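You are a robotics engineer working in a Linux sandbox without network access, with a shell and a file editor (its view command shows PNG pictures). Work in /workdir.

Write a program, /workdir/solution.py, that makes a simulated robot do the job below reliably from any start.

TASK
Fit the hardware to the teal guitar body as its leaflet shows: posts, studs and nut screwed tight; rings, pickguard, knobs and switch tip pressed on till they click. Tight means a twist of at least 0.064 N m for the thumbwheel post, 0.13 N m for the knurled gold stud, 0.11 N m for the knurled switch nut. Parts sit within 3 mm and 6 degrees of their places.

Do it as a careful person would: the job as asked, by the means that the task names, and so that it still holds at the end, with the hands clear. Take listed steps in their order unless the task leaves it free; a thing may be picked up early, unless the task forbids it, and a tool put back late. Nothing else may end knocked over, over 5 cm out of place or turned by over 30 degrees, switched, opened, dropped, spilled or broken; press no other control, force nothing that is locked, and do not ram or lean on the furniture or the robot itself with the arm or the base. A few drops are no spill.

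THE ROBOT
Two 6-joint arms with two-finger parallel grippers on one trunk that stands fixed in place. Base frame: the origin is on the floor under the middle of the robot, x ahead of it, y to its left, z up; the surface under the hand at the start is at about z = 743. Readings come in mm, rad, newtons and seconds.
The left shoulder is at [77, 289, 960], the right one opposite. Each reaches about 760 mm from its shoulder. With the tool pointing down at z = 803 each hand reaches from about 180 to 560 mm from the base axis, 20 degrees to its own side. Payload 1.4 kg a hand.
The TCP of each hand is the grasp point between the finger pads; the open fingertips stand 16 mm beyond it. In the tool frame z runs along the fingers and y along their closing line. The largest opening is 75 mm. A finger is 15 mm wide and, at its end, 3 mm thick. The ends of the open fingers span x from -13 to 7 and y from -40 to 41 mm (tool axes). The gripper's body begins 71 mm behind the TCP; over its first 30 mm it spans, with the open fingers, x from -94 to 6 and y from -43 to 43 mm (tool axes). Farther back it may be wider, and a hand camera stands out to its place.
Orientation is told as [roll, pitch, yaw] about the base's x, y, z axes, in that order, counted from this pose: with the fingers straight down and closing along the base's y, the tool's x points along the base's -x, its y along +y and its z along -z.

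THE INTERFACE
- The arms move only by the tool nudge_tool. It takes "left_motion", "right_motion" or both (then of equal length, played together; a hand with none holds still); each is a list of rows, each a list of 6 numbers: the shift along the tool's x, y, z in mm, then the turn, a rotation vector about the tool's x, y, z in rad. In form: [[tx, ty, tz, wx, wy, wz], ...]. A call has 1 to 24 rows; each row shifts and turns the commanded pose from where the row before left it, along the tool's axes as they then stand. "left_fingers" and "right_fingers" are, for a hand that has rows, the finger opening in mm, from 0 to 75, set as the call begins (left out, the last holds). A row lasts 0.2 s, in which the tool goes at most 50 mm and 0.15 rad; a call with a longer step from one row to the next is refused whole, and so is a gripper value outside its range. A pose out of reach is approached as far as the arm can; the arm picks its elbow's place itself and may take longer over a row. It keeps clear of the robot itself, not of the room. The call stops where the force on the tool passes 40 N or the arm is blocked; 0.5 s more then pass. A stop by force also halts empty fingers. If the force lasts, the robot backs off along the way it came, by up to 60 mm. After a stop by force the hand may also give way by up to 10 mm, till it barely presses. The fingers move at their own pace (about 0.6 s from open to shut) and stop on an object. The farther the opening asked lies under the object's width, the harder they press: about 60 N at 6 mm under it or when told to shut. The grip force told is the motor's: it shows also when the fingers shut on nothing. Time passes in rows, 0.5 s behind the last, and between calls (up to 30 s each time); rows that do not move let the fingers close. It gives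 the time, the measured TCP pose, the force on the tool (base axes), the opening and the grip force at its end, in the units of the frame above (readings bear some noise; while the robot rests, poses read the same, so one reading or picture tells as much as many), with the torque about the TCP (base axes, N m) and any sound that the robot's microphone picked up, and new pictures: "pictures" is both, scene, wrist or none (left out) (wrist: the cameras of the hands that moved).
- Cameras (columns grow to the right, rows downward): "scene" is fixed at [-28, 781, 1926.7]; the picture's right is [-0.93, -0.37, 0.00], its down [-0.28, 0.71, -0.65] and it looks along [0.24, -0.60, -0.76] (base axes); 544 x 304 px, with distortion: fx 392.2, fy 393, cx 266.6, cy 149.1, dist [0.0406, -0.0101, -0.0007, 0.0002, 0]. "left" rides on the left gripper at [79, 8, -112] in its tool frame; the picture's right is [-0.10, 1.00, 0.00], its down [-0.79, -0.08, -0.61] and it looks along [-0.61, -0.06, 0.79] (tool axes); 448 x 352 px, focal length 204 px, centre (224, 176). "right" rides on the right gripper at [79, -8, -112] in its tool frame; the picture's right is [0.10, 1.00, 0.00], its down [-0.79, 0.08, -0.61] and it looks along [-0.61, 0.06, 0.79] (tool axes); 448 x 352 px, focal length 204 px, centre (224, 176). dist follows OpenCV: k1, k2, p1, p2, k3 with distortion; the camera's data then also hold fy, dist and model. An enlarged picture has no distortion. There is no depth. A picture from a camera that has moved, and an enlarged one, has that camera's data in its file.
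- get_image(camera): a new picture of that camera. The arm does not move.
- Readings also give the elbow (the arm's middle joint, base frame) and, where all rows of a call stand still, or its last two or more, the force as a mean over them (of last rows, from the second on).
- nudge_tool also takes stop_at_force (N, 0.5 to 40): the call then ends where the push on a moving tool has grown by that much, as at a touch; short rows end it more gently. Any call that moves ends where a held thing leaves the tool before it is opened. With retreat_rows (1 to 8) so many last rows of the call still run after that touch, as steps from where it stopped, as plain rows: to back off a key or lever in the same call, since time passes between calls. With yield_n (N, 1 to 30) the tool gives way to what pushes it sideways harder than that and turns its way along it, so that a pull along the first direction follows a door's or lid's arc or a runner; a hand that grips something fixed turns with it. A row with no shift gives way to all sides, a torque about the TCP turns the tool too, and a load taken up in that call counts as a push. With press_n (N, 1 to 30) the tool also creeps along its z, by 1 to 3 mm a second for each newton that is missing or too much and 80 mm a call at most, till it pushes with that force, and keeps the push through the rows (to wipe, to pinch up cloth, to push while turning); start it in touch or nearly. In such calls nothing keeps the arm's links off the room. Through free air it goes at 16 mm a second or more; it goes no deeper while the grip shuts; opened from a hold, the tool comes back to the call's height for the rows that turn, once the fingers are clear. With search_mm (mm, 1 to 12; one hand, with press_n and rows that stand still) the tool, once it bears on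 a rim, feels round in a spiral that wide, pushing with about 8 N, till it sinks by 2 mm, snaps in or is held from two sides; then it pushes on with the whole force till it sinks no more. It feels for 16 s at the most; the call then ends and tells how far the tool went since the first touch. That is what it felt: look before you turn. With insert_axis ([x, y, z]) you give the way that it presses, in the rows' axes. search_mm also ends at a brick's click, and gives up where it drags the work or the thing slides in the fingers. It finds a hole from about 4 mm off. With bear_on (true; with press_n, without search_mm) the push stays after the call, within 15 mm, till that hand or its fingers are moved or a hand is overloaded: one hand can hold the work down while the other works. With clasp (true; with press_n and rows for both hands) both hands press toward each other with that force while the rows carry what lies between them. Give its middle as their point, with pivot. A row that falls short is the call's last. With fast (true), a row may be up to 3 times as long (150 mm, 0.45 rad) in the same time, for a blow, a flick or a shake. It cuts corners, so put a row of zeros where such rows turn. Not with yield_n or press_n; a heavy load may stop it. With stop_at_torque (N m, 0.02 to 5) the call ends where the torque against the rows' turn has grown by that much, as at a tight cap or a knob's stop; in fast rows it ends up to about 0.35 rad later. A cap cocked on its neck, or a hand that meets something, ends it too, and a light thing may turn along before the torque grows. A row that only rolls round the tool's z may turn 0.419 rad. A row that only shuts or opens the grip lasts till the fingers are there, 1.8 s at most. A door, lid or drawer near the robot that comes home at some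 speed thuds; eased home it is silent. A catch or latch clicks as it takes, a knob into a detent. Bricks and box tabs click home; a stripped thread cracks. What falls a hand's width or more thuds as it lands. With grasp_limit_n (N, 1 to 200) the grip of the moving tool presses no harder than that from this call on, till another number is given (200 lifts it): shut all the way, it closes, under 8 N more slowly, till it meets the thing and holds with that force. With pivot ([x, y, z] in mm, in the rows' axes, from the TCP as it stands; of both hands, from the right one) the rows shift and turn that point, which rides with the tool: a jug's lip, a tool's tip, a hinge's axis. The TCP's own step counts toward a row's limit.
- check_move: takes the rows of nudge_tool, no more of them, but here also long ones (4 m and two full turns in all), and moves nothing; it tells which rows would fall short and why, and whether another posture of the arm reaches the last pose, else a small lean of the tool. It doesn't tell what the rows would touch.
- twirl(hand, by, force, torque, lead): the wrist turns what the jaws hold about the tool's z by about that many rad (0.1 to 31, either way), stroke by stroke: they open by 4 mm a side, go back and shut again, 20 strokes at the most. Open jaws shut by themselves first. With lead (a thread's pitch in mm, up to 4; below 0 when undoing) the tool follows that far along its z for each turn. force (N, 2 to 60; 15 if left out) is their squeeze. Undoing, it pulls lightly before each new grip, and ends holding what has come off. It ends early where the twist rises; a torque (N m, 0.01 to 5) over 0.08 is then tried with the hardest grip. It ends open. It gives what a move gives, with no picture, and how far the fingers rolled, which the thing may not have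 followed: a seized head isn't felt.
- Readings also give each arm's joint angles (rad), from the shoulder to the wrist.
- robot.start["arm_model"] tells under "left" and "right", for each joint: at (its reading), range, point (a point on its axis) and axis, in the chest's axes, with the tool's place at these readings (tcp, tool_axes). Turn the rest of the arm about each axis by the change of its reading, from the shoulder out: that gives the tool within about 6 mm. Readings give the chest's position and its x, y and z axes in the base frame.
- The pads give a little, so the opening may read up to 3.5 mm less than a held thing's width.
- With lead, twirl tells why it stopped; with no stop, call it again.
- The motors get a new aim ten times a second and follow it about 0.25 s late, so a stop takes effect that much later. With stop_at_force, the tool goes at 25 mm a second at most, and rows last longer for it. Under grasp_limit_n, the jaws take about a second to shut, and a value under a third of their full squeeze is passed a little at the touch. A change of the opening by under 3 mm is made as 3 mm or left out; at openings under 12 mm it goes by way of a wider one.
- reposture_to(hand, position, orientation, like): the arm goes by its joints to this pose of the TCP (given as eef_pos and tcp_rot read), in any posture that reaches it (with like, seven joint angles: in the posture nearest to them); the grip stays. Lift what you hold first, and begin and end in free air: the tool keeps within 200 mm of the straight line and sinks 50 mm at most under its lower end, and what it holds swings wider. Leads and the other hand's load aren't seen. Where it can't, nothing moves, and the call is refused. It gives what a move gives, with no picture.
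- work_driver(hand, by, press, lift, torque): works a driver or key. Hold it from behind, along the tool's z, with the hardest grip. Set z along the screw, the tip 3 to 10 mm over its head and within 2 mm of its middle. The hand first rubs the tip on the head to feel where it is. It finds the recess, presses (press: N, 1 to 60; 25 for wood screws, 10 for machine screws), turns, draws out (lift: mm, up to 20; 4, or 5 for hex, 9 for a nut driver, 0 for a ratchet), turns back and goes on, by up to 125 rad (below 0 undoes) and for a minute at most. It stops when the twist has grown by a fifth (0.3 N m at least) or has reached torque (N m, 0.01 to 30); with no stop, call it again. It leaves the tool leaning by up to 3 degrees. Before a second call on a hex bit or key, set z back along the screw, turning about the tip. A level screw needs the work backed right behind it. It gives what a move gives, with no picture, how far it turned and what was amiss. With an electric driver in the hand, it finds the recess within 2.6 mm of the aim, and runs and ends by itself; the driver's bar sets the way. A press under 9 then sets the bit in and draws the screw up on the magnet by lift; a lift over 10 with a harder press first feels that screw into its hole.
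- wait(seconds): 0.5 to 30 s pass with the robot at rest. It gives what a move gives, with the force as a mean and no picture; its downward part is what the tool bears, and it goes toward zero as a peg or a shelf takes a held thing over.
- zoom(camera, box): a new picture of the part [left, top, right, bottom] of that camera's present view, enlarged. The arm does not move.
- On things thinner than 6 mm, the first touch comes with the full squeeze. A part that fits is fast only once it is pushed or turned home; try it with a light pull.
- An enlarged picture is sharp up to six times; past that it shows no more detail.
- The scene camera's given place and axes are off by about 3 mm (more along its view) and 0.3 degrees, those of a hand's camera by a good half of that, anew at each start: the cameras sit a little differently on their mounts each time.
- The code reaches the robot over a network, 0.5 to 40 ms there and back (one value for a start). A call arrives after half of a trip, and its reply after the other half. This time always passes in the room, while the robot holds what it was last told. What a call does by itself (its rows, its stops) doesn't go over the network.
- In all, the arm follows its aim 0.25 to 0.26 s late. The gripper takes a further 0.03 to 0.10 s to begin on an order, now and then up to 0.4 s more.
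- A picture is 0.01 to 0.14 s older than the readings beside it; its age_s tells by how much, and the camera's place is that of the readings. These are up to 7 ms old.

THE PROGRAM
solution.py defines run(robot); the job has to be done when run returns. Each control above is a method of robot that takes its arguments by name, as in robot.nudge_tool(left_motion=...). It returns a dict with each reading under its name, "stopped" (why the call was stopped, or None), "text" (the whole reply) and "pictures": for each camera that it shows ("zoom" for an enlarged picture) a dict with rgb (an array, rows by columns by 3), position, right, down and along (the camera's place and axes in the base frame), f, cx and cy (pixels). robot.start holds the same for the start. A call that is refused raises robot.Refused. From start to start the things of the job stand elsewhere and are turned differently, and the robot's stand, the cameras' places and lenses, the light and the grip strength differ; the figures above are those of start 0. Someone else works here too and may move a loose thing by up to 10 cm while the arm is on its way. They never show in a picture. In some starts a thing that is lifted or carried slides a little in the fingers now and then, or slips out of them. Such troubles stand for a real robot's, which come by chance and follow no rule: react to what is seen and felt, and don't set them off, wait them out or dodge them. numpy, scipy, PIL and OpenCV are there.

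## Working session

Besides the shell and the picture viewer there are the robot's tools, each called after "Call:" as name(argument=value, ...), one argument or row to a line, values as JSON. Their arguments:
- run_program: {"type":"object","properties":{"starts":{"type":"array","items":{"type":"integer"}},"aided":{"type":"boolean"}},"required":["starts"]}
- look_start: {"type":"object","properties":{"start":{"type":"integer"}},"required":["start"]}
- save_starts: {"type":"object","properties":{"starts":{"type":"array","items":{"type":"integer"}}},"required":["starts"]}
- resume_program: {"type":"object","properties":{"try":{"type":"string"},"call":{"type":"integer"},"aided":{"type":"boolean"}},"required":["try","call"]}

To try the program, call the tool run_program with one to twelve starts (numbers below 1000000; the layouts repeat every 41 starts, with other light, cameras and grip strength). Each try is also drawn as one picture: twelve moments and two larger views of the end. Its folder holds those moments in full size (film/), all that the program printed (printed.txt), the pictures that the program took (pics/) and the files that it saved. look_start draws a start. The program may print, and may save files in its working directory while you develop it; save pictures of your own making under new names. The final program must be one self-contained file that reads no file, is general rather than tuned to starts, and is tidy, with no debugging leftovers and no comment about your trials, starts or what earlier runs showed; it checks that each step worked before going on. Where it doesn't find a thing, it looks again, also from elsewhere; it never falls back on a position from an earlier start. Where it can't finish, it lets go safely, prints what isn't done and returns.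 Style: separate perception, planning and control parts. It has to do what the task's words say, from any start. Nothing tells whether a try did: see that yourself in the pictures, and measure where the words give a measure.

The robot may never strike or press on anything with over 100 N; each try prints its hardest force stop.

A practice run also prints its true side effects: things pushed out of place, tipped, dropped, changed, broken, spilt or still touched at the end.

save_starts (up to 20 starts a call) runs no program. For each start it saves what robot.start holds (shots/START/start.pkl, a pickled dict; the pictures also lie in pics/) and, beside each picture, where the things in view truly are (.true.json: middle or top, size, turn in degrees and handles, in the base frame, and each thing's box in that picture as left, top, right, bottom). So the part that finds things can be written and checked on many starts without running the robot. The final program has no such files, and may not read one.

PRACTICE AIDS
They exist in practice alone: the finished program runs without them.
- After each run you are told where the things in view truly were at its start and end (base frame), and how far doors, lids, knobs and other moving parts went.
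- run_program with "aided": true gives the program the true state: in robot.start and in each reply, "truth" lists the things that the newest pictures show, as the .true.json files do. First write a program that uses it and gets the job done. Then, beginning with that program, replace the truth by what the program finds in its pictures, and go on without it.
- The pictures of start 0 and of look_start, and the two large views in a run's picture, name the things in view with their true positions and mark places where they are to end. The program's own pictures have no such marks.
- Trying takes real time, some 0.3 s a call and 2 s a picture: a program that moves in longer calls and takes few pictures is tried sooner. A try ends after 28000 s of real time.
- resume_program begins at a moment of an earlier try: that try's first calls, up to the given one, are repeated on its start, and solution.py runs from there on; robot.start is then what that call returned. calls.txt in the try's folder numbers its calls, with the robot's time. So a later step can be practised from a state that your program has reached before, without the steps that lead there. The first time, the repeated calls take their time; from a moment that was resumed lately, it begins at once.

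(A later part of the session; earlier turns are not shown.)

```bash
cd /workdir && cat src/50_planning* | head -c 29900
```

```text
# =====================================================================================================
# PLANNING: which hand takes a part how, where it is put down on the way, and the paths between
# =====================================================================================================

PAD = np.array([-0.3, 0, 11.5])     # the middle of a fingertip's pad
FINGERTIP = np.array([(-4.8, 0, 16.3), (5.0, 0, 16.3)])
CORNER_LEAD = (-0.2, 0, 0.2, 0.8), (-2, 0, 3, 4.5)    # by tilt: a thin part is held by the fingertips' lower corner
PICK_GAP, RELEASE_GAP = 5.0, 2.5    # between each open finger and the part
LOWEST_WAY = BODY_LEVEL - 25        # things that are not charted may be so high
MOVE_COST, DRAG_COST = 4.0, 8.0     # of putting a part down and taking it again, and of sliding it along
VIEWING_LINE = np.array([0.3, 0, -0.954])    # in the tool's axes: to the camera, from what it sees best
HAND_BALLS = np.array([(-42.0, 0, -72), (111, 0, -128)])    # the points of the hand that the robot keeps off itself
TRUNK_CORNER, TRUNK_ROOM = np.array([113, 426, 822]), np.array([127, 51])
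SHOULDER_BALL, SHOULDER_ROOM = np.array([41, 297, 1000]), 155
EASY_ELBOW, STRETCHED_ELBOW = 0.53, 0.38    # the straightest that the elbow may be for fine work, and at all


def points_on(solid, pitch):
    """Points on a solid's surface, about a pitch apart."""
    shares = np.array([(i, j, 24 - i - j) for i in range(25) for j in range(25 - i)]) / 24
    points = np.vstack([solid.corners, *(shares @ solid.corners[ConvexHull(solid.corners).simplices])])
    spaced = np.unique(np.rint(points / pitch), axis=0, return_index=True)[1]
    return points[np.union1d(spaced, np.arange(len(solid.corners)))]


FINGER_POINTS = np.vstack([points_on(FINGERS[1][0], 7), points_on(FINGERS[1][1], 25)])
TIP_POINTS = np.array([point for point in points_on(FINGERS[1][0], 1.6) if point[2] > 2])
BULK_POINTS = np.vstack([points_on(solid, 40) for solid in (
    PALM, Solid([(x, y, z) for x in (-90, 4) for y in (-42, 42) for z in (-210, -101)]),
    Solid([(79 + x, y, -112 + z) for x, z in ((5, 11), (-13, -3), (3, -23.4), (21, -9.4)) for y in (-25, 25)]))])
WRIST_POINTS = np.array([(x, y, z) for x in (-92, -30, 34) for y in (-33, 33) for z in (42, 106)]
                        + [(x, y, z) for x in (-34, 34) for y in (-45, 45) for z in (-36, 42)], float)


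def finger_points(opening, points=FINGER_POINTS):
    one = points + Y * np.minimum(opening, 75)[..., None, None] / 2
    return np.concatenate([one, one * [1, -1, 1]], -2)


def carried_by(tools, points):
    return points @ np.swapaxes(tools[..., :3, :3], -1, -2) + tools[..., None, :3, 3]


def bulk_points(arm, tools):
    """Points on the hand, its camera and the wrist, for tool poses that are within reach."""
    wrists = joint_frames(arm.base, np.nan_to_num(backward(arm.base, tools)))[3]
    return np.concatenate([carried_by(tools, BULK_POINTS), carried_by(wrists, WRIST_POINTS)], -2)


def tilt_of(tools):
    return np.arctan2(-tools[..., 2, 0], -tools[..., 2, 2])


def own_room(tools):
    """How far (mm) the hand is from where the robot steers it clear of its own trunk and shoulders."""
    balls = carried_by(tools, HAND_BALLS)
    balls[..., 1] = np.abs(balls[..., 1])
    trunk = np.linalg.norm(np.maximum(balls - TRUNK_CORNER, 0), axis=-1) - TRUNK_ROOM
    return np.minimum(trunk.min(-1), np.linalg.norm(balls[..., 0, :] - SHOULDER_BALL, axis=-1) - SHOULDER_ROOM)


def elbow_room(arm, tools, straight=EASY_ELBOW):
    """How freely the arm can still move about these poses (rad); a nearly straight elbow counts as a limit."""
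    angles = arm.as_read(backward(arm.base, tools))
    rooms = leeway(angles), (angles[..., 2] - straight) / 2, (own_room(forward(arm.base, angles)) - 5) / 100
    return np.nan_to_num(np.min(rooms, 0), nan=-1.0)


def tightness(arm, tools, opening, relief, straight=EASY_ELBOW):
    """How near each tool pose is to the arm's limits or to other things; infinite where it cannot be taken."""
    room = elbow_room(arm, tools, straight)
    possible = room > 0.03
    cost = 30 * np.maximum(0.3 - room[possible], 0) ** 2
    fingers = carried_by(tools[possible], finger_points(np.broadcast_to(opening, possible.shape)[possible]))
    bulk = bulk_points(arm, tools[possible])
    for points, margin, headroom, penalty in ((fingers, 0, -1.5, np.inf), (fingers, 2, -1.5, 3), (fingers, 6, -1.5, 0.7),
                                              (bulk, 4, 2, np.inf), (bulk, 12, 7, 3), (bulk, 24, 14, 1)):
        cost += np.where(relief.clearance(points, margin) < headroom, penalty, 0)
    costs = np.full(possible.shape, np.inf)
    costs[possible] = cost
    return costs


def pose_costs(arm, tools, opening, relief, pressing=False):
    """How awkward it is to hold a part with the tool in each of these poses, or to press it down there."""
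    tilt, side = tilt_of(tools), np.abs(tools[..., 2, 1])
    sensible = (tilt > -0.85) & (tilt < 1.0) & (side < 0.45)
    costs = np.where(sensible, 4 * tilt ** 2 + 30 * side ** 2, np.inf)
    costs[sensible] += tightness(arm, tools[sensible], np.broadcast_to(opening, costs.shape)[sensible], relief)
    if pressing:
        possible = np.isfinite(costs)
        angles = backward(arm.base, tools[possible])
        aims = arm.as_read(angles) + give(arm.base, angles, tools[possible][:, :3, 3], 25)
        costs[possible] += 0.5 * np.clip(5 - np.minimum(own_room(forward(arm.base, aims)), 200 * leeway(aims)), 0, 30)
    return costs


@cache
def grasps_of(kind):
    """Tool poses in a part's frame, their widths, costs that grow away from its middle, and which are pinches."""
    grasps = []
    for k, (x, y, yaw, width) in enumerate(kind.grips + kind.pinches):
        pinch = k >= len(kind.grips)
        for tilt in np.radians(np.arange(-180, 180, 5 if kind.folds else 4.5)):
            hand = hand_pose(0 * Z, yaw, tilt) @ shift(-PAD)
            height = kind.floor + max(-apply(hand, FINGERTIP)[:, 2].min(), 4)
            if kind.shape.corners[:, 2].max() < kind.floor + 6:
                hand = shift(apply(turn(Z * yaw), X * np.interp(tilt, *CORNER_LEAD))) @ hand
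            cost = np.hypot(x, y) / 12 + 5 * (not 6 < width < 60) + 3 * pinch
            grasps.append((shift(x, y, height) @ hand, width, cost, pinch))
    return [np.array(column) for column in zip(*grasps)]


def look_alikes(kind, pose):
    """The poses that a part's symmetry makes equal to this one."""
    if not kind.folds and lean(pose) > 0.05:
        pose = pose @ turn(Z * np.arctan2(pose[2, 1], pose[2, 0]))
    count = kind.folds or 24
    return np.array([pose @ turn(Z * 2 * np.pi * k / count) for k in range(count)])


class Station:
    """A pose of a part; for each arm and grasp, the cost of holding it there and the tool pose that does it."""

    def __init__(self, kind, pose, arms, bench, relief, fitting=False, misses=()):
        grasps, widths, grasp_costs, pinches = grasps_of(kind)
        tools = look_alikes(kind, pose)[:, None] @ grasps
        foot = apply(pose, kind.shape.corners)[:, 2].min()
        lowest = max(foot + min(kind.floor, 0.8), min(foot, relief.widened(0)[cells(origin(pose))]))
        tools[..., 2, 3] += np.clip(lowest - carried_by(tools, FINGERTIP)[..., 2].min(-1), 0, 3.5)
        openings = widths + 2 * (RELEASE_GAP if fitting else PICK_GAP)
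        afloat = shift(0, 0, 0 if fitting else max(bench.level_at(origin(pose)) - foot, 0)) @ tools
        costs = np.array([pose_costs(arm, afloat, openings, relief, fitting and kind.clicks) for arm in arms]) + grasp_costs / 2
        for miss in misses:
            apart = inverse(pose @ miss @ shift(PAD)) @ tools @ shift(PAD)
            same_way = np.trace(apart[..., :3, :3], axis1=-2, axis2=-1) > 1 + 2 * np.cos(0.4)
            costs += (np.linalg.norm(apart[..., :3, 3], axis=-1) < 10) * (2 + same_way + 3 * apart[..., 1, 1] ** 4)
        if fitting:
            costs += (4 if kind.torque else 15) * tilt_of(tools) ** 2 + np.where(pinches, np.inf, grasp_costs)
        self.pose, self.costs = pose, costs.min(1)
        self.tools = tools[costs.argmin(1), np.arange(len(grasps))]


class Move:
    """One arm takes a part by a grasp (the tool's pose in the part's frame) and brings it to a target."""

    def __init__(self, arm, grasp, width, target, last):
        self.arm, self.grasp, self.width, self.target, self.last = arm, grasp, width, target, last

    def like(self, other):
        difference = inverse(self.grasp) @ other.grasp
        return self.arm is other.arm and length(rotvec(difference)) < 0.35 and length(origin(difference)) < 25


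def resting_poses(bench, part):
    """Poses in which a part might be put down between two moves."""
    kind = part.kind
    ways = [(yaw, 0) for yaw in np.arange(0, 2 * np.pi / (kind.folds or 12), np.pi / 6)]
    if lean(part.pose) > 0.8 and not kind.folds:
        ways += [(yaw, kind.lying[0]) for yaw in np.arange(8) * np.pi / 4 if len(kind.lying)]
    return [resting(kind, spot, *way) for spot in bench.free_spots(part) for way in ways
            if spot[2] < bench.table + 1 or not way[1]]


def nearest_of(arms, place):
    return min(arms, key=lambda arm: length(place - arm.base))


def next_move(bench, arms, part, goal=None):
    """The first move of the cheapest chain that takes a part to its goal or else out of the way.

    There is none for a part that had better be drawn nearer first.
    """
    kind, relief = part.kind, bench.relief(part)
    start = Station(kind, part.pose, arms, bench, relief, misses=part.misses)
    arm, taking = nearest_of(arms, part.middle), start.costs.min()
    far = length((part.middle - arm.base)[:2]) > 450
    if np.isinf(taking) or (far and taking > DRAG_COST and taking > DRAG_COST + best_drag(bench, arm, part)[0]):
        return None
    stations = [] if goal is None else [Station(kind, goal, arms, bench, relief, fitting=True)]
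    if goal is None or (start.costs + stations[0].costs).min() >= start.costs.min() + stations[0].costs.min() + MOVE_COST:
        stations += [Station(kind, pose, arms, bench, relief) for pose in resting_poses(bench, part)]
    if not stations:
        raise Trouble(f"there is no room to put the {kind.name} down")
    costs = np.array([station.costs for station in stations])
    remaining = np.array([length(origin(station.pose) - part.middle) / 400 for station in stations])
    if goal is not None:
        stopover = remaining + MOVE_COST * (2 if kind in (POST, STUD) else 1)
        remaining = np.r_[0, np.full(len(stations) - 1, np.inf)]
        for _ in range(3):
            onward = (costs + remaining[:, None, None]).min(0)
            remaining = np.minimum(remaining, (costs + onward).min((1, 2)) + stopover)
    totals = start.costs + costs + remaining[:, None, None]
    station, arm, grasp = np.unravel_index(totals.argmin(), totals.shape)
    say('plan', kind.name, 'n', len(stations), 'total', totals.min(), 'pick', start.costs[arm, grasp], 'put', costs[station, arm, grasp], arms[arm].side, 'tilt', tilt_of(start.tools[arm, grasp]), tilt_of(stations[station].tools[arm, grasp]), 'from', part.middle, 'to', station, origin(stations[station].pose), 'mins', start.costs.min(1), costs[0].min(1))  #D
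    if np.isinf(totals.min()):
        return None
    return Move(arms[arm], inverse(part.pose) @ start.tools[arm, grasp], grasps_of(kind)[1][grasp], stations[station].pose,
                goal is not None and station == 0)


def best_drag(bench, arm, part):
    """How the shut fingertips draw a part nearer, from behind or else pressing on its top.

    Gives the cost, the tool's first pose in the part's frame, and its way.
    """
    kind, surroundings = part.kind, bench.relief(part)
    corners = part.corners
    foot, top = corners[:, 2].min(), corners[:, 2].max()
    hook = min(apply(part.pose, kind.hooks), key=lambda place: length(place - arm.base))
    outward = np.arctan2(*(hook - arm.base)[1::-1])
    hands = np.array([hand_pose(0 * Z, outward, tilt) @ turn(Z * roll)
                      for tilt in np.arange(0.3, 1.15, 0.06) for roll in np.linspace(-1.6, 1.6, 5)])
    tips = carried_by(hands, FINGERTIP)
    hands[:, :3, 3] = np.r_[hook[:2], top] - np.c_[tips.mean(1)[:, :2], tips[..., 2].min(1)]
    afloat = Z * max(bench.level_at(hook) - foot, 0)
    relief = Relief(surroundings.widened(0), kind.shape.placed(shift(afloat) @ part.pose))
    options = []
    for bend in (0, -0.35, 0.35, -0.7, 0.7):
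        inward = apply(turn(Z * (outward + bend)), -X)
        behind = np.arange(0, 42, 3)
        tools = np.array([hands] + [shift(-inward * gap - Z * min(top - foot - 0.5, 6)) @ hands for gap in behind])
        costs = tightness(arm, shift(afloat) @ tools, 0, relief, STRETCHED_ELBOW)
        costs += 2 * hands[:, 2, 2] + np.r_[8, behind / 20][:, None] + 2 * abs(bend)
        worst = np.zeros_like(costs)
        for span in (20, 40, 60) if kind.folds else (20,):
            worst = np.maximum(worst, tightness(arm, shift(afloat + inward * span) @ tools, 0, surroundings, STRETCHED_ELBOW))
            costs += 2 * (surroundings.clearance(corners + afloat + inward * span, 0) < -5) - 1
            gap, hand = np.unravel_index((costs + worst).argmin(), costs.shape)
            options.append(((costs + worst).min(), inverse(part.pose) @ tools[gap, hand], inward * (span + 6)))
    cost, start, way = min(options, key=lambda option: option[0]); say('drag', kind.name, cost, way, 'tilt', np.arccos(-start[2, 2]), 'side', start[2, 1], apply(start, FINGERTIP).mean(0))  #D
    return min(options, key=lambda option: option[0])


def handiest(arm, target, relief, fitting):
    """Of the poses that are equal to a target, the one to which the arm best brings the part as it holds it."""
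    kind = arm.held.kind
    targets, opening = look_alikes(kind, target), arm.width + 2 * (RELEASE_GAP if fitting else PICK_GAP)
    for rise in (0, 2, 5):
        costs = pose_costs(arm, shift(Z * rise) @ targets @ inverse(arm.grip), opening, relief, fitting and kind.clicks)
        if np.isfinite(costs.min()):
            return targets[costs.argmin()]
    raise Trouble(f"the {kind.name} cannot be put there as it is held")


def spare_place(bench, arm):
    """Where an arm can best put down the part that it holds: upright if that can be, else as it is held."""
    part, relief = arm.held, bench.relief(arm.held)
    held = arm.tool @ arm.grip
    corners = apply(held, part.kind.shape.corners)
    as_held = [shift(spot - np.r_[corners.mean(0)[:2], corners[:, 2].min()]) @ held for spot in bench.free_spots(part)]
    poses = resting_poses(bench, part) + as_held
    if not poses:
        raise Trouble(f"there is no room to put the {part.kind.name} down")
    costs = [pose_costs(arm, look_alikes(part.kind, pose) @ inverse(arm.grip), arm.width + 2 * PICK_GAP, relief).min()
             + length(origin(pose) - origin(held)) / 400 + 5 * lean(pose) for pose in poses]
    return poses[np.argmin(costs)]


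def within_reach(arm, tool, rise):
    """A pose so far over another, or as near to that as the arm reaches."""
    inward = unit(np.r_[(arm.base - origin(tool))[:2], 0])
    poses = np.array([shift(Z * rise + inward * way) @ tool for way in range(60)])
    return poses[np.argmax(np.minimum(elbow_room(arm, poses, STRETCHED_ELBOW), 0))]


def paced(arm, path, speed):
    """A dense path of angles, cut into rows that are eased in and out; speed is in mm a row."""
    places = forward(arm.base, path)[:, :3, 3]
    steps = np.maximum(np.linalg.norm(np.diff(places, axis=0), axis=1), 300 * np.abs(np.diff(path, axis=0)).max(1))
    along = np.r_[0, np.cumsum(steps + 1e-6)]
    return np.column_stack([np.interp(eased(along[-1] / speed) * along[-1], along, joint) for joint in path.T])


def route(arm, goal, relief, load, opening, speed):
    """Angles that take the tool to a pose: over what is low, and round what is tall."""
    start, end = arm.angles, backward(arm.base, goal)
    if leeway(arm.as_read(end)) < -0.02:
        raise Trouble(f"a pose is out of the {arm.side} arm's reach")
    tucked = [np.r_[angles[0], 0.25, 1.8, 1.09, 0, 0] for angles in (start, (start + end) / 2, end)]
    options = []
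    for vias in ([], tucked[1:2], tucked[:1], tucked[2:], tucked[::2]):
        stops = [start, *vias, end]
        tools = forward(arm.base, np.vstack([np.linspace(a, b, 60) for a, b in zip(stops, stops[1:])]))
        points = np.concatenate([carried_by(tools, np.vstack([finger_points(opening), load])), bulk_points(arm, tools)], 1)
        for margin in (12, 4, 0):
            lift = np.maximum(16 - np.minimum(relief.clearance(points, margin), points[..., 2].min(1) - LOWEST_WAY), 0)
            scrapes = (lift > 200).sum()
            lift[lift > 200] = 0
            lift = np.minimum(np.maximum.accumulate(lift), np.maximum.accumulate(lift[::-1])[::-1])
            window = np.lib.stride_tricks.sliding_window_view
            lift = window(window(np.pad(lift, 16, "edge"), 17).max(1), 17).mean(1)
            raised = tools.copy()
            raised[:, 2, 3] += lift
            path = backward(arm.base, raised)
            if leeway(arm.as_read(path)).min() > -0.15:
                crowded = own_room(forward(arm.base, arm.as_read(path))).min() < 0
                options.append((scrapes * 3 + len(vias) + (12 - margin) / 2 + 2.5 * crowded, len(options), path))
        if options and min(options)[0] <= len(vias):
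            break
    if not options:
        raise Trouble(f"the {arm.side} arm has no free way")
    path = min(options)[2]
    legs = [np.linspace(start, path[0], 8), path, np.linspace(path[-1], end, 8)]
    return np.vstack([paced(arm, leg, speed) for leg in legs if np.ptp(leg, axis=0).max() > 1e-4] + [end])


def first_free(arm, tools, relief):
    """The first of some tool poses that the arm can take with ease, well over the bench."""
    good = (elbow_room(arm, tools) > 0.08) & (tools[:, 2, 3] > BODY_LEVEL + 65) & (tools[:, 0, 3] > 230)
    if relief is not None:
        good &= relief.clearance(np.concatenate([carried_by(tools, finger_points(75)), bulk_points(arm, tools)], 1), 24) > 20
    if not good.any():
        raise Trouble(f"the {arm.side} arm cannot look from there")
    return tools[good.argmax()]


def viewpoint(arm, eye, yaw, tilt, relief=None):
    """The tool pose nearest to a wished place of its camera that the arm can take."""
    changes = sorted(np.random.default_rng(0).normal(size=(600, 5)) * np.linspace(0, 4, 600)[:, None], key=length)
    tools = np.array([hand_pose(eye + 40 * c[:3], yaw + 0.2 * c[3], tilt + 0.08 * c[4]) for c in changes])
    return first_free(arm, tools @ shift(-origin(arm.mount)), relief)


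def facing(arm, place, distance, roll, relief):
    """A tool pose from which the camera has a place well in view, from as straight above as can be."""
    changes = sorted(np.random.default_rng(0).normal(size=(900, 5)) * np.linspace(0, 4, 900)[:, None], key=length)
    outward = np.arctan2(*(place - arm.base)[1::-1])
    tools = np.array([shift(place + np.r_[8 * c[:2], 0]) @ turn(np.r_[0.15 * c[2:4], 0])
                      @ hand_pose(0 * Z, outward + roll + 0.15 * c[4]) for c in changes])
    return first_free(arm, tools @ shift(distance * VIEWING_LINE - origin(arm.mount)), relief)


def finger_room(tools, width, solids, margin=0.5):
    """How far each finger can open from a part (mm) before it comes near one of the solids; below 0 if it has no place."""
    gaps = np.arange(0, 8.5, 0.5)
    points = carried_by(tools[..., None, :, :], finger_points(width + 2 * gaps, TIP_POINTS))
    free = np.ones(points.shape[:-1], bool)
    for solid in solids:
        near = ((points > solid.corners.min(0) - 2 * margin) & (points < solid.corners.max(0) + 2 * margin)).all(-1)
        free[near] &= solid.gap(points[near]) > margin
    return (np.cumprod(free.all(-1), -1).sum(-1) - 1) * 0.5


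class Sweep:
    """The widest turn, clockwise from a first yaw of the hand to a last, that an arm can give a part in its thread.

    The fingers stay at least a rise over the height at which they hold the part when it is home, and so far ahead of its axis.
    """

    def __init__(self, arm, tilt, ahead, rise, bench, part, seat, relief):
        self.arm, self.tilt, self.ahead, self.rise = arm, tilt, ahead, rise
        self.bench, self.kind, self.seat = bench, part.kind, seat
        self.straight, self.width = np.arctan2(*(part.middle - arm.base)[1::-1]), part.kind.grips[0][3]
        yaws = self.straight + np.arange(2.2, -2.2, -0.03)
        tools = np.array([self.pose(yaw) for yaw in yaws])
        tips = seat[2, 3] + self.kind.floor + rise
        solids = [solid for solid in bench.beside(part) if apply(inverse(bench.body), solid.corners)[:, 2].max() > tips]
        gaps, room = finger_room(shift(-Z) @ tools, self.width, solids, 2.8), elbow_room(arm, tools)
        good = (gaps >= 3) & (room > 0.06) & (relief.clearance(bulk_points(arm, tools), 12) > 7)
        run = max((run[good[run]] for run in np.split(np.arange(len(yaws)), np.flatnonzero(~good))), key=len)
        self.worth = 0.0
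        if len(run) > 6:
            self.first, self.last, self.opening = yaws[run[0]], yaws[run[-1]], self.width + 2 * gaps[run].min()
            self.worth = (self.first - self.last) * (1 - abs(tilt) - abs(ahead) / 40) * min(0.5 + 2.5 * room[run].mean(), 1)

    def pose(self, yaw, height=0.0):
        hand = hand_pose(0 * Z, yaw, self.tilt) @ shift(-PAD - X * self.ahead)
        height += self.kind.floor + 0.7 + self.rise - apply(hand, FINGERTIP)[:, 2].min()
        return shift(origin(self.bench.body @ self.seat) + Z * height) @ hand

    @property
    def yaw(self):
        return self.straight + wrap(heading(self.arm.tool @ DOWN) - self.straight)


def best_sweep(arms, rise, bench, part, seat):
    relief = bench.relief(part)
    ways = product(arms, (-0.15, 0, 0.1, 0.2, 0.3, 0.45), (0, 2, -3))
    sweep = max((Sweep(*way, rise, bench, part, seat, relief) for way in ways),
                key=lambda each: each.worth * (1.15 if each.arm.tool[2, 3] < BODY_LEVEL + 120 else 1))
    if not sweep.worth:
        raise Trouble(f"the hands have no room to turn the {part.kind.name}")
    return sweep
```

```bash
cd /workdir && cat src/40_bench* src/45_closeup* | head -c 29900
```

```text
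# =====================================================================================================
# PERCEPTION 4: what lies where on the bench, and how high things stand there
# =====================================================================================================

CELL, GRID_CORNER, GRID_SIZE = 2.0, np.array([-60.0, -860.0]), np.array([500, 880])
GRID = GRID_CORNER + CELL * np.dstack(np.meshgrid(*map(np.arange, GRID_SIZE), indexing="ij"))
RACK_HEIGHT, CLUTTER_HEIGHT, TALL = 13.5, 28.0, 600.0
RACK_GAP, RACK_BASE = oblong(50, 90), 6.0     # between the two ribs on which the pickguard lies
STAND_SLOPE = 2.0     # the leaflets' stands, behind the body and to its left, lean back
MAT = oblong(470, 340, x=-38)
TRUNK_FRONT, TRUNK_TOP = 105.0, 930.0


def cells(points):
    index = np.clip(np.rint((points[..., :2] - GRID_CORNER) / CELL), 0, GRID_SIZE - 1).astype(np.int32)
    return index[..., 0], index[..., 1]


def disc(radius):
    return cv2.getStructuringElement(cv2.MORPH_ELLIPSE, (2 * round(radius / CELL) + 1,) * 2)


def laid_on(pose, outline):
    return apply(pose, np.c_[outline, np.zeros(len(outline))])


def footprint(outline):
    return cv2.fillPoly(np.zeros(GRID_SIZE, np.uint8), [np.stack(cells(outline)[::-1], 1)], 1) > 0


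def grown(mask, radius):
    return cv2.distanceTransform(np.uint8(~mask), cv2.DIST_L2, 5) * CELL <= radius


def shrunk(mask, radius):
    return ~grown(~mask, radius)


def squared_off(mask):
    """Each patch filled out to its least rectangle, since a part that lies against a thing hides some of it."""
    outlines = cv2.findContours(np.uint8(mask), cv2.RETR_EXTERNAL, cv2.CHAIN_APPROX_SIMPLE)[0]
    filled = np.uint8(mask)
    for outline in outlines:
        cv2.fillConvexPoly(filled, np.int32(cv2.boxPoints(cv2.minAreaRect(outline)).round()), 1)
    return filled > 0


class Relief:
    """Heights on the grid."""

    def __init__(self, heights, solids=()):
        heights = np.float32(heights).copy()
        for solid in solids:
            corners = np.stack(cells(solid.corners)[::-1], 1)
            low, high = corners.min(0), corners.max(0) + 1
            window = heights[low[1]:high[1], low[0]:high[0]]
            top = cv2.fillConvexPoly(np.zeros_like(window), cv2.convexHull(corners - low), solid.corners[:, 2].max())
            np.maximum(window, top, out=window)
        self.maps = {0: heights}

    def widened(self, margin):
        if margin not in self.maps:
            self.maps[margin] = cv2.dilate(self.maps[0], disc(margin))
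        return self.maps[margin]

    def clearance(self, points, margin):
        """How high a set of points is over everything within a margin of them."""
        return (points[..., 2] - self.widened(margin)[cells(points)]).min(-1)


class Part:
    """One piece of hardware. It has no pose while it is not known where it is, and a seat once it is fitted."""

    def __init__(self, kind, pose=None):
        self.kind, self.pose, self.seat = kind, pose, None
        self.fast = False    # clicked on or in its thread: not to be pulled at
        self.misses = []     # the grasps that have failed on it as it lies

    @property
    def middle(self):
        return apply(self.pose, self.kind.shape.middle)

    @property
    def leeway(self):
        """How far (mm) it may seem to be from its seat; one that is fast can only seem so."""
        return 4.0 if self.fast else 2.7

    @property
    def corners(self):
        return apply(self.pose, self.kind.shape.corners)

    @property
    def solids(self):
        return [] if self.pose is None else self.kind.shape.placed(self.pose)


def overlap(a, b):
    """Whether two parts or finds cannot both be where they seem to be."""
    small, large = sorted((a, b), key=lambda thing: thing.kind.shape.radius)
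    if large.kind is RING and small.kind.shape.radius < 25:
        return False
    outline = cv2.convexHull(np.float32(apply(large.pose, large.kind.shape.corners)[:, :2]))[:, 0]
    return inside(outline, small.middle) > -2


def assign(parts, finds, least):
    """Give parts the poses of the finds that suit them best, taken all together."""
    places = []
    for find in sorted(finds, key=lambda f: -f.merit - 0.003 * f.kind.shape.radius):
        place = next((place for place in places if overlap(place[0], find)), None)
        if place is None:
            places.append([find])
        elif find.kind.shape.radius > 0.6 * place[0].kind.shape.radius:
            place.append(find)
    options = [[[find for find in place if find.kind is part.kind] for place in places] for part in parts]
    scores = np.array([[sum(w * find.merit for w, find in zip((1, 0.1), fitting)) for fitting in row] for row in options])
    for row, column in zip(*linear_sum_assignment(np.maximum(scores.reshape(len(parts), -1), least), maximize=True)):
        if scores[row, column] > least:
            parts[row].pose = options[row][column][0].pose
            say('  assigned', parts[row].kind.name, scores[row, column], parts[row].middle, lean(parts[row].pose))  #D


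class Bench:
    """All that is known of the workplace."""

    def __init__(self, body):
        self.body, self.table = body, body[2, 3] - BODY_HEIGHT
        self.parts = [Part(kind) for kind, _ in STEPS]
        self.doubts = []    # kinds, and places where they were thought to be and then not seen
        self.green = np.zeros(GRID_SIZE, bool)
        self.ground = np.full(GRID_SIZE, self.table + CLUTTER_HEIGHT)
        self.remodel()

    @property
    def missing(self):
        return [part for part in self.parts if part.pose is None]

    def solids(self, without=None):
        return [solid for part in self.parts if part is not without for solid in part.solids]

    def around(self, part, place, radius=70):
        """The solids near a place, other than a part's own."""
        solids = self.solids(part) + BODY.placed(self.body) + [BODY_SLAB.moved(self.body)]
        return [solid for solid in solids if length(solid.middle - place) < radius + solid.radius]

    def beside(self, part):
        """The solids near a part that rise above its foot."""
        foot = part.corners[:, 2].min()
        return [s for s in self.around(part, part.middle, part.kind.shape.radius + 12) if s.corners[:, 2].max() > foot + 2.5]

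    def body_top(self):
        return footprint(laid_on(self.body, body_rim()))

    def level_at(self, place):
        """The height of the body's top or, beside it, of the table."""
        x, y, _ = apply(inverse(self.body), place)
        return self.body[2, 3] if inside(BODY_RIM, (x, y)) > 0 else self.table

    def move_body(self, pose):
        """Correct the body's pose, and with it that of all that is on the body."""
        for part in self.parts:
            if part.pose is not None and self.level_at(part.middle) > self.table:
                part.pose = pose @ inverse(self.body) @ part.pose
        self.body = pose

    def set_seat(self, part, seat):
        part.seat, part.pose = seat, part.pose if seat is None else self.body @ seat
        self.remodel()

    def remodel(self):
        """A fitted part that is fast is a landmark on the body; one with some play only hides what is behind it."""
        self.guitar = Shape().add(BODY, np.eye(4))
        for part in self.parts:
            if part.seat is not None and part.fast:
                self.guitar.add(part.kind.shape, part.seat)
            elif part.seat is not None:
                self.guitar.solids += part.kind.shape.placed(part.seat)

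    def take_stock(self, pictures, least=0.5, on_body=False):
        """Look for the missing parts: first standing as they should, then lying any way."""
        top = self.body_top()
        areas = [(self.table, ~top & (GRID[..., 0] > 150) & (GRID[..., 0] < 830))] + [(self.body[2, 3], top)] * on_body
        finds = []
        for toppled, enough in ((False, 0.72), (True, least)):
            kinds = list(dict.fromkeys(part.kind for part in self.missing))
            if not kinds:
                return
            for picture, (level, area) in product(pictures, areas):
                for find in search(kinds, picture, level, lambda points, area=area: area[cells(points)], self.solids(), toppled):
                    find.merit -= 0.08 * sum(kind is find.kind and length(place - find.middle) < 15 for kind, place in self.doubts)
                    finds.append(find)
            assign(self.missing, [find for find in finds if self.is_news(find)], enough)

    def is_news(self, find):
        """Whether a find is more than another view of a part that is known."""
        for part in self.parts:
            if part.pose is not None and (overlap(find, part) or (part.seat is not None and length(find.middle - part.middle) < 20)):
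                size = find.kind.shape.radius / part.kind.shape.radius
                if find.merit < 0.63 or not (size > 2 or (size < 0.5 and find.middle[2] > part.middle[2] + 4)):
                    return False
        return True

    def chart(self, pictures):
        """Work out the heights of everything but the guitar and its parts, from where the table is not bare."""
        points, covered = np.dstack([GRID, np.full(GRID_SIZE, self.table)]), np.zeros(GRID_SIZE, bool)
        for picture in pictures:
            pixels = np.clip(picture.project(points), -1e4, 1e4) / 4
            seen = picture.shows(points) & (sample(picture.clear, pixels) > 0.5)
            green = sample(np.float32(Palette(picture)(picture.pyramid[2])[..., GREEN]), pixels) > 0.3
            self.green |= seen & green
            covered |= seen & ~green & (sample(picture.clear_of(self.solids()), pixels) > 0.5)
        mat = footprint(laid_on(self.body, MAT))
        bare = grown(shrunk(self.green, 4), 4) | mat
        tall = grown(shrunk(~bare, 48), 64) & ~bare
        near, far = cells(np.array([[150, 0], [340, 0]]))[0]
        table_begins = near + (~tall[near:far]).argmax(0)
        before_table = (np.arange(GRID_SIZE[0])[:, None] < table_begins) & (~tall[near:far]).any(0)
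        things = grown(shrunk(covered & ~bare & ~tall, 3), 3)
        things |= squared_off(things) & ~bare
        _, labels, boxes, _ = cv2.connectedComponentsWithStats(np.uint8(grown(things, 10)))
        heights = np.where(boxes[:, 2:4].max(1) * CELL > 160, RACK_HEIGHT, CLUTTER_HEIGHT)[labels]
        set_back = GRID[..., 0] - np.maximum.accumulate(np.where(tall, -TALL, GRID[..., 0]))
        leaning = np.where(GRID[..., 1] > self.body[1, 3] - 250, np.minimum(CLUTTER_HEIGHT + STAND_SLOPE * set_back, TALL), TALL)
        self.ground = self.table + np.select([before_table, tall, things], [0, leaning, heights], 0)

    def relief(self, without=None):
        heights = self.ground.copy()
        if without is not None and without.kind is PICKGUARD:
            gap = footprint(laid_on(without.pose, RACK_GAP))
            heights[gap] = np.minimum(heights[gap], self.table + RACK_BASE)
        heights[self.body_top()] = self.body[2, 3]
        heights = np.maximum(heights, np.where(GRID[..., 0] < TRUNK_FRONT, TRUNK_TOP, 0))
        return Relief(heights, BODY.placed(self.body) + self.solids(without))

    def free_spots(self, part):
        """Places, some way apart, on the table or the body's top where a part can be put down with room round it."""
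        heights = self.relief(part).widened(0)
        top = self.body_top() & ~footprint(laid_on(self.body, oblong(330, 96, x=5)))
        flat = (self.green & (heights < self.table + 0.5)) | (shrunk(top, 4) & (heights < self.body[2, 3] + 0.5))
        room = cv2.distanceTransform(np.uint8(flat), cv2.DIST_L2, 5) * CELL - part.kind.shape.radius
        room = np.where((GRID[..., 0] < 620) & (np.abs(GRID[..., 1]) < 620), np.minimum(room, 30), 0)
        spots = []
        while room.max() > 6:
            cell = np.unravel_index(room.argmax(), room.shape)
            spots.append(np.r_[GRID[cell], heights[cell]])
            cv2.circle(room, (int(cell[1]), int(cell[0])), int(55 / CELL), 0, -1)
        return spots
# =====================================================================================================
# PERCEPTION 5: close looks with a hand's camera
# =====================================================================================================

def find_again(bench, part, picture, reach):
    """The best fit of a part that may be reach (mm) from where it is thought to be."""
    kind, far, screens = part.kind, reach > 6, bench.around(part, part.middle)
    guesses = variations(kind, part.pose, (0.06,) * far)
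    find = locate(kind, guesses, picture, Palette(picture), reach, (4, 0.05) if far else (1.5, 0.03), screens)
    return best_attitude(find, picture, bench.level_at(find.middle), screens) if far and not part.fast else find


def adopt(part, find, least):
    """Give a part the pose of a find: spun as it was where that cannot be seen, and upright unless it clearly leans."""
    kind, pose = part.kind, find.pose
    say('  part', 'sup', find.support, 'hue', find.hue, 'merit', find.merit, 'moved', find.middle - part.middle, 'lean', lean(find.pose), 'z', find.pose[2, 3])  #D
    if max(find.merit, 0.78 * find.form) < least:
        raise Lost(f"the {kind.name} is not where it was")
    if lean(pose) * kind.shape.radius < 1.0:
        pose = turn_about(find.middle, swing(pose[:3, 2], Z)) @ pose
    spin = heading(inverse(pose) @ part.pose)
    part.pose = pose @ turn(Z * (spin - wrap(spin, 2 * np.pi / kind.folds) if kind.folds else spin))


def sight_part(arm, bench, part, reach, least=0.45):
    picture = arm.picture_of(part.corners, reach + 8)
    find = find_again(bench, part, picture, reach)
    keep('part', picture, kind=part.kind.name, pose=find.pose, guess=part.pose, tool=arm.tool, reach=reach)  #D
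    adopt(part, find, least)


def sight_grip(arm, loose=0.5, screens=()):
    """Measure how the held part sits in the fingers, where it may have slid or turned; return the picture."""
    kind, tool = arm.held.kind, arm.tool
    if arm.empty:
        raise Lost(f"the {kind.name} has slipped out of the fingers")
    picture = arm.picture_of(apply(tool @ arm.grip, kind.shape.corners), 7)
    axes = np.kron(np.eye(2), tool[:3, :3])
    prior = axes @ np.diag((loose * np.array([1, 0.6, 1, 0.015, 0.05, 0.015])) ** -2) @ axes.T
    per_mm = picture.f / 145
    reaches = [round(reach * per_mm) for reach in (3, 1.6, 0.9) if reach < 2 * loose] + [4, 3]
    sighting = fit(kind.shape, tool @ arm.grip, [picture], screens, prior, reaches)
    if sighting.support < 0.75:
        pairs = [pair for pair in product(np.arange(-4, 5) * 0.12, repeat=2) if 0 in pair or sighting.support < 0.5]
        guesses = [tool @ turn_about(PAD, Y * droop) @ turn_about(PAD, arm.grip[:3, 2] * spin) @ arm.grip for droop, spin in pairs]
        slid = locate(kind, guesses, picture, Palette(picture), 9, prior * (loose / 4) ** 2, screens, 3)
        slid = fit(kind.shape, slid.pose, [picture], screens, prior, reaches)
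        say('  slid?', sighting.support, slid.support)  #D
        if slid.support > sighting.support + 0.08:
            sighting = slid
    say('  grip', 'sup', sighting.support, 'change', six(inverse(arm.grip) @ inverse(tool) @ sighting.pose), 'y', apply(inverse(tool) @ sighting.pose, kind.shape.middle))  #D
    keep('grip', picture, kind=kind.name, pose=sighting.pose, guess=tool @ arm.grip, tool=tool)  #D
    if sighting.support < 0.25:
        raise Trouble(f"it is not clear how the {kind.name} sits in the fingers")
    arm.grip, arm.held.pose = inverse(tool) @ sighting.pose, sighting.pose
    return picture


def sight_body(arm, bench, place, loose, close=(), screens=()):
    """Measure the body's pose round a place on it."""
    picture = arm.picture_of(apply(bench.body, [place]), 75)
    guess = bench.body
    if loose > 2:
        guess = EdgeField(picture, 150 / picture.f).slide(bench.guitar, guess, screens, 3 * loose)[1]
    level = turn_about(apply(guess, place), swing(guess[:3, 2], Z)) @ guess
    sighting = fit(bench.guitar, guess, [picture], screens, (loose, (0.006, 0.006, 0.02)), (9, 5, 3), level, place)
    if close:
        sighting = fit(bench.guitar, sighting.pose, [picture, *close], screens, (loose, (0.006, 0.006, 0.02)), (3,), level, place)
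    say('  body', 'sup', sighting.support, 'moved', apply(sighting.pose, place) - apply(bench.body, place), np.degrees(rotvec(sighting.pose @ inverse(level))))  #D
    keep('body', picture, pose=sighting.pose, guess=guess, tool=arm.tool)  #D
    if sighting.support < 0.35:
        raise Trouble("the body is not where it was")
    bench.move_body(sighting.pose)


def sight_seated(arm, bench, part, seat, loose):
    """Look at a part that was let go in its seat; it is on the seat's axis unless the picture clearly tells otherwise."""
    kind = part.kind
    picture = arm.picture_of(part.corners, 5 * loose + 8)
    sight_body(arm, bench, origin(seat), loose, [picture], part.solids)
    home = bench.body @ seat
    highest = np.clip((inverse(home) @ part.pose)[2, 3], kind.rest, kind.entries[0] - 3) + 4
    guesses = [home @ shift(Z * height) for height in np.arange(0, highest, 1.5)]
    find = locate(kind, guesses, picture, Palette(picture), 0, ((0.5, 0.5, 1.5), 0.02), bench.around(part, part.middle), 2)
    say('  seated', find.support, six(inverse(bench.body @ seat) @ find.pose))  #D
    if find.support < 0.6 and not part.fast:
        astray = find_again(bench, part, picture, 5 * loose)
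        find = astray if astray.support > find.support + 0.2 else find
    keep('seated', picture, kind=kind.name, pose=find.pose, guess=part.pose, tool=arm.tool, home=bench.body @ seat)  #D
    adopt(part, find, 0.3 if part.fast else 0.4)
```

```bash
cd /workdir && cat dev/head.txt dev/steps.py dev/m.sh dev/tr.py dev/d92.py | head -c 9000; ls /workdir | head -30; ls /workdir/tries 2>/dev/null | tail -5
```

```text
import sys; sys.path.insert(0,'/workdir/dev')
from spy import *
import traceback
def run(robot):
    robot=Spy(robot)
    try: work(robot)
    except Exception: say("".join(l for l in traceback.format_exc().splitlines(1) if not l.startswith("    ")))
    finally: robot.done()
from spy import *
def steps(F,I):
    for i in I:
        kind,seat=STEPS[i];say('=====',i,kind.name)
        try: F.do_step(kind,seat)
        except Trouble as e: say('FAILED',e)
        except SystemError: raise
        except Exception:
            import traceback;say('CRASH',''.join(l for l in traceback.format_exc().splitlines(1) if not l.startswith('    ')));F.free_hands()
        checkpoint(F,'done %d'%i)
def begin(robot):
    F=Fitter(robot);F.surveyor.calibrate();F.surveyor.look_over();checkpoint(F,'surveyed');say('missing',[p.kind.name for p in F.bench.missing]);return F
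ST=int(os.getcwd().split('start')[-1]) if 'start' in os.getcwd() else None
def twist_test(F,i,n=16):
    kind,seat=STEPS[i];part=next(p for p in F.bench.parts if p.seat is not None and np.allclose(p.seat,seat))
    sw=best_sweep(F.robot.arms,F.bench,part,seat);arm=sw.arm;h=Hand(F.robot,arm,part);W=np.diag([0.6, 0.6, 0.8, 20, 20, 15])
    F.robot.travel(arm,sw.pose(sw.first,30),sw.opening+10)
    for rise,loose in ((15,4),(1,1),(0,1)):
        h.look(seat,loose);arm.glide(sw.pose(sw.first,rise),6,opening=sw.opening);arm.settle(sw.pose(sw.first,rise),PAD,W,5)
    arm.play([arm.aim],0)
    def tr():
        arm.picture();return min(truth(kind.name.split()[-1]),key=lambda t:length(np.array(t[0])-part.middle))
    say('TW0',tr(),arm.moment,arm.force)
    for yaw in sw.yaw-np.arange(1,n)*0.025:
        h.stroke(sw,yaw,yaw,rest=0,free=False)
        say('TW',(arm.aim-arm.motors)*1e3,np.degrees(sw.yaw),int(arm.moment[2]*1000),arm.force,tr(),arm.sounds)
    arm.grip=inverse(arm.tool)@part.pose;h.let_go();say('TWend',tr())
#!/bin/bash
# m.sh run include-regex [from] [to] [width]
cat /workdir/runs/$1/notes.txt | awk -v a=${3:-0} -v b=${4:-99999} '{n=substr($1,2)+0; if(substr($1,1,1)=="[")m=n; if(m>=a&&m<=b)print}' | grep -E "$2" | sed -E 's/ +/ /g; s/\[ /[/g; s/([0-9]\.[0-9])[0-9]/\1/g; s/\.0\b//g' | cut -c1-${5:-150}
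"""tr.py run name from to : truth changes"""
from spy import *
run,nm,a,b=sys.argv[1:5];last={}
for n,name,kw,dt,r in load(f'/workdir/runs/{run}/calls.pkl'):
    for i,t in enumerate([t for t in r.get('truth') or [] if nm in t['name']]):
        if int(a)<=n<=int(b):
            v=np.array([*t['centre'],t.get('tilt') or 0,(t.get('yaw') or 0)*(not any(k in nm for k in('stud','post','knob','plate')))]);k=str(i)
            if k not in last or abs(v-last[k]).max()>float(os.environ.get('TH',.9)): print(n,k[-9:],*v.astype(int),end=' | ');last[k]=v
print()
from d83 import *
run,n=sys.argv[1],int(sys.argv[2])
for d,b in records(run):
    if d['n']>n: break
    if d['tag']=='part': p=part_for(b,d);p.pose=d['pose'];B=b
k=max(int(re.findall(r'state_(\d+)',f)[0]) for f in glob.glob(f'/workdir/runs/{run}/state_*.pkl') if int(re.findall(r'state_(\d+)',f)[0])<=n)
F=restore(None,run,k);arms=F.robot.arms
for p in B.parts:
    if p.kind.name==sys.argv[3] and p.seat is None:
        arm=nearest_of(arms,p.middle);print(p.middle,lean(p.pose),np.degrees(heading(p.pose)),length((p.middle-arm.base)[:2]));best_drag(B,arm,p)
        h=B.relief().widened(0)-B.table;c=cells(p.middle);w=h[c[0]-110:c[0]+50,max(c[1]-70,0):c[1]+110]
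        cv2.imwrite('/workdir/v/a.png',cv2.resize(cv2.applyColorMap(np.uint8(np.clip(w*4,0,255)),2)[::-1,::-1],None,fx=3,fy=3,interpolation=0))
dev
mont.py
pics
runs
shots
solution.py
src
src_bak1
src_bak_ctx5
src_bak_ctx6
src_bak_ctx7
src_bak_ctx8
start0
v
```

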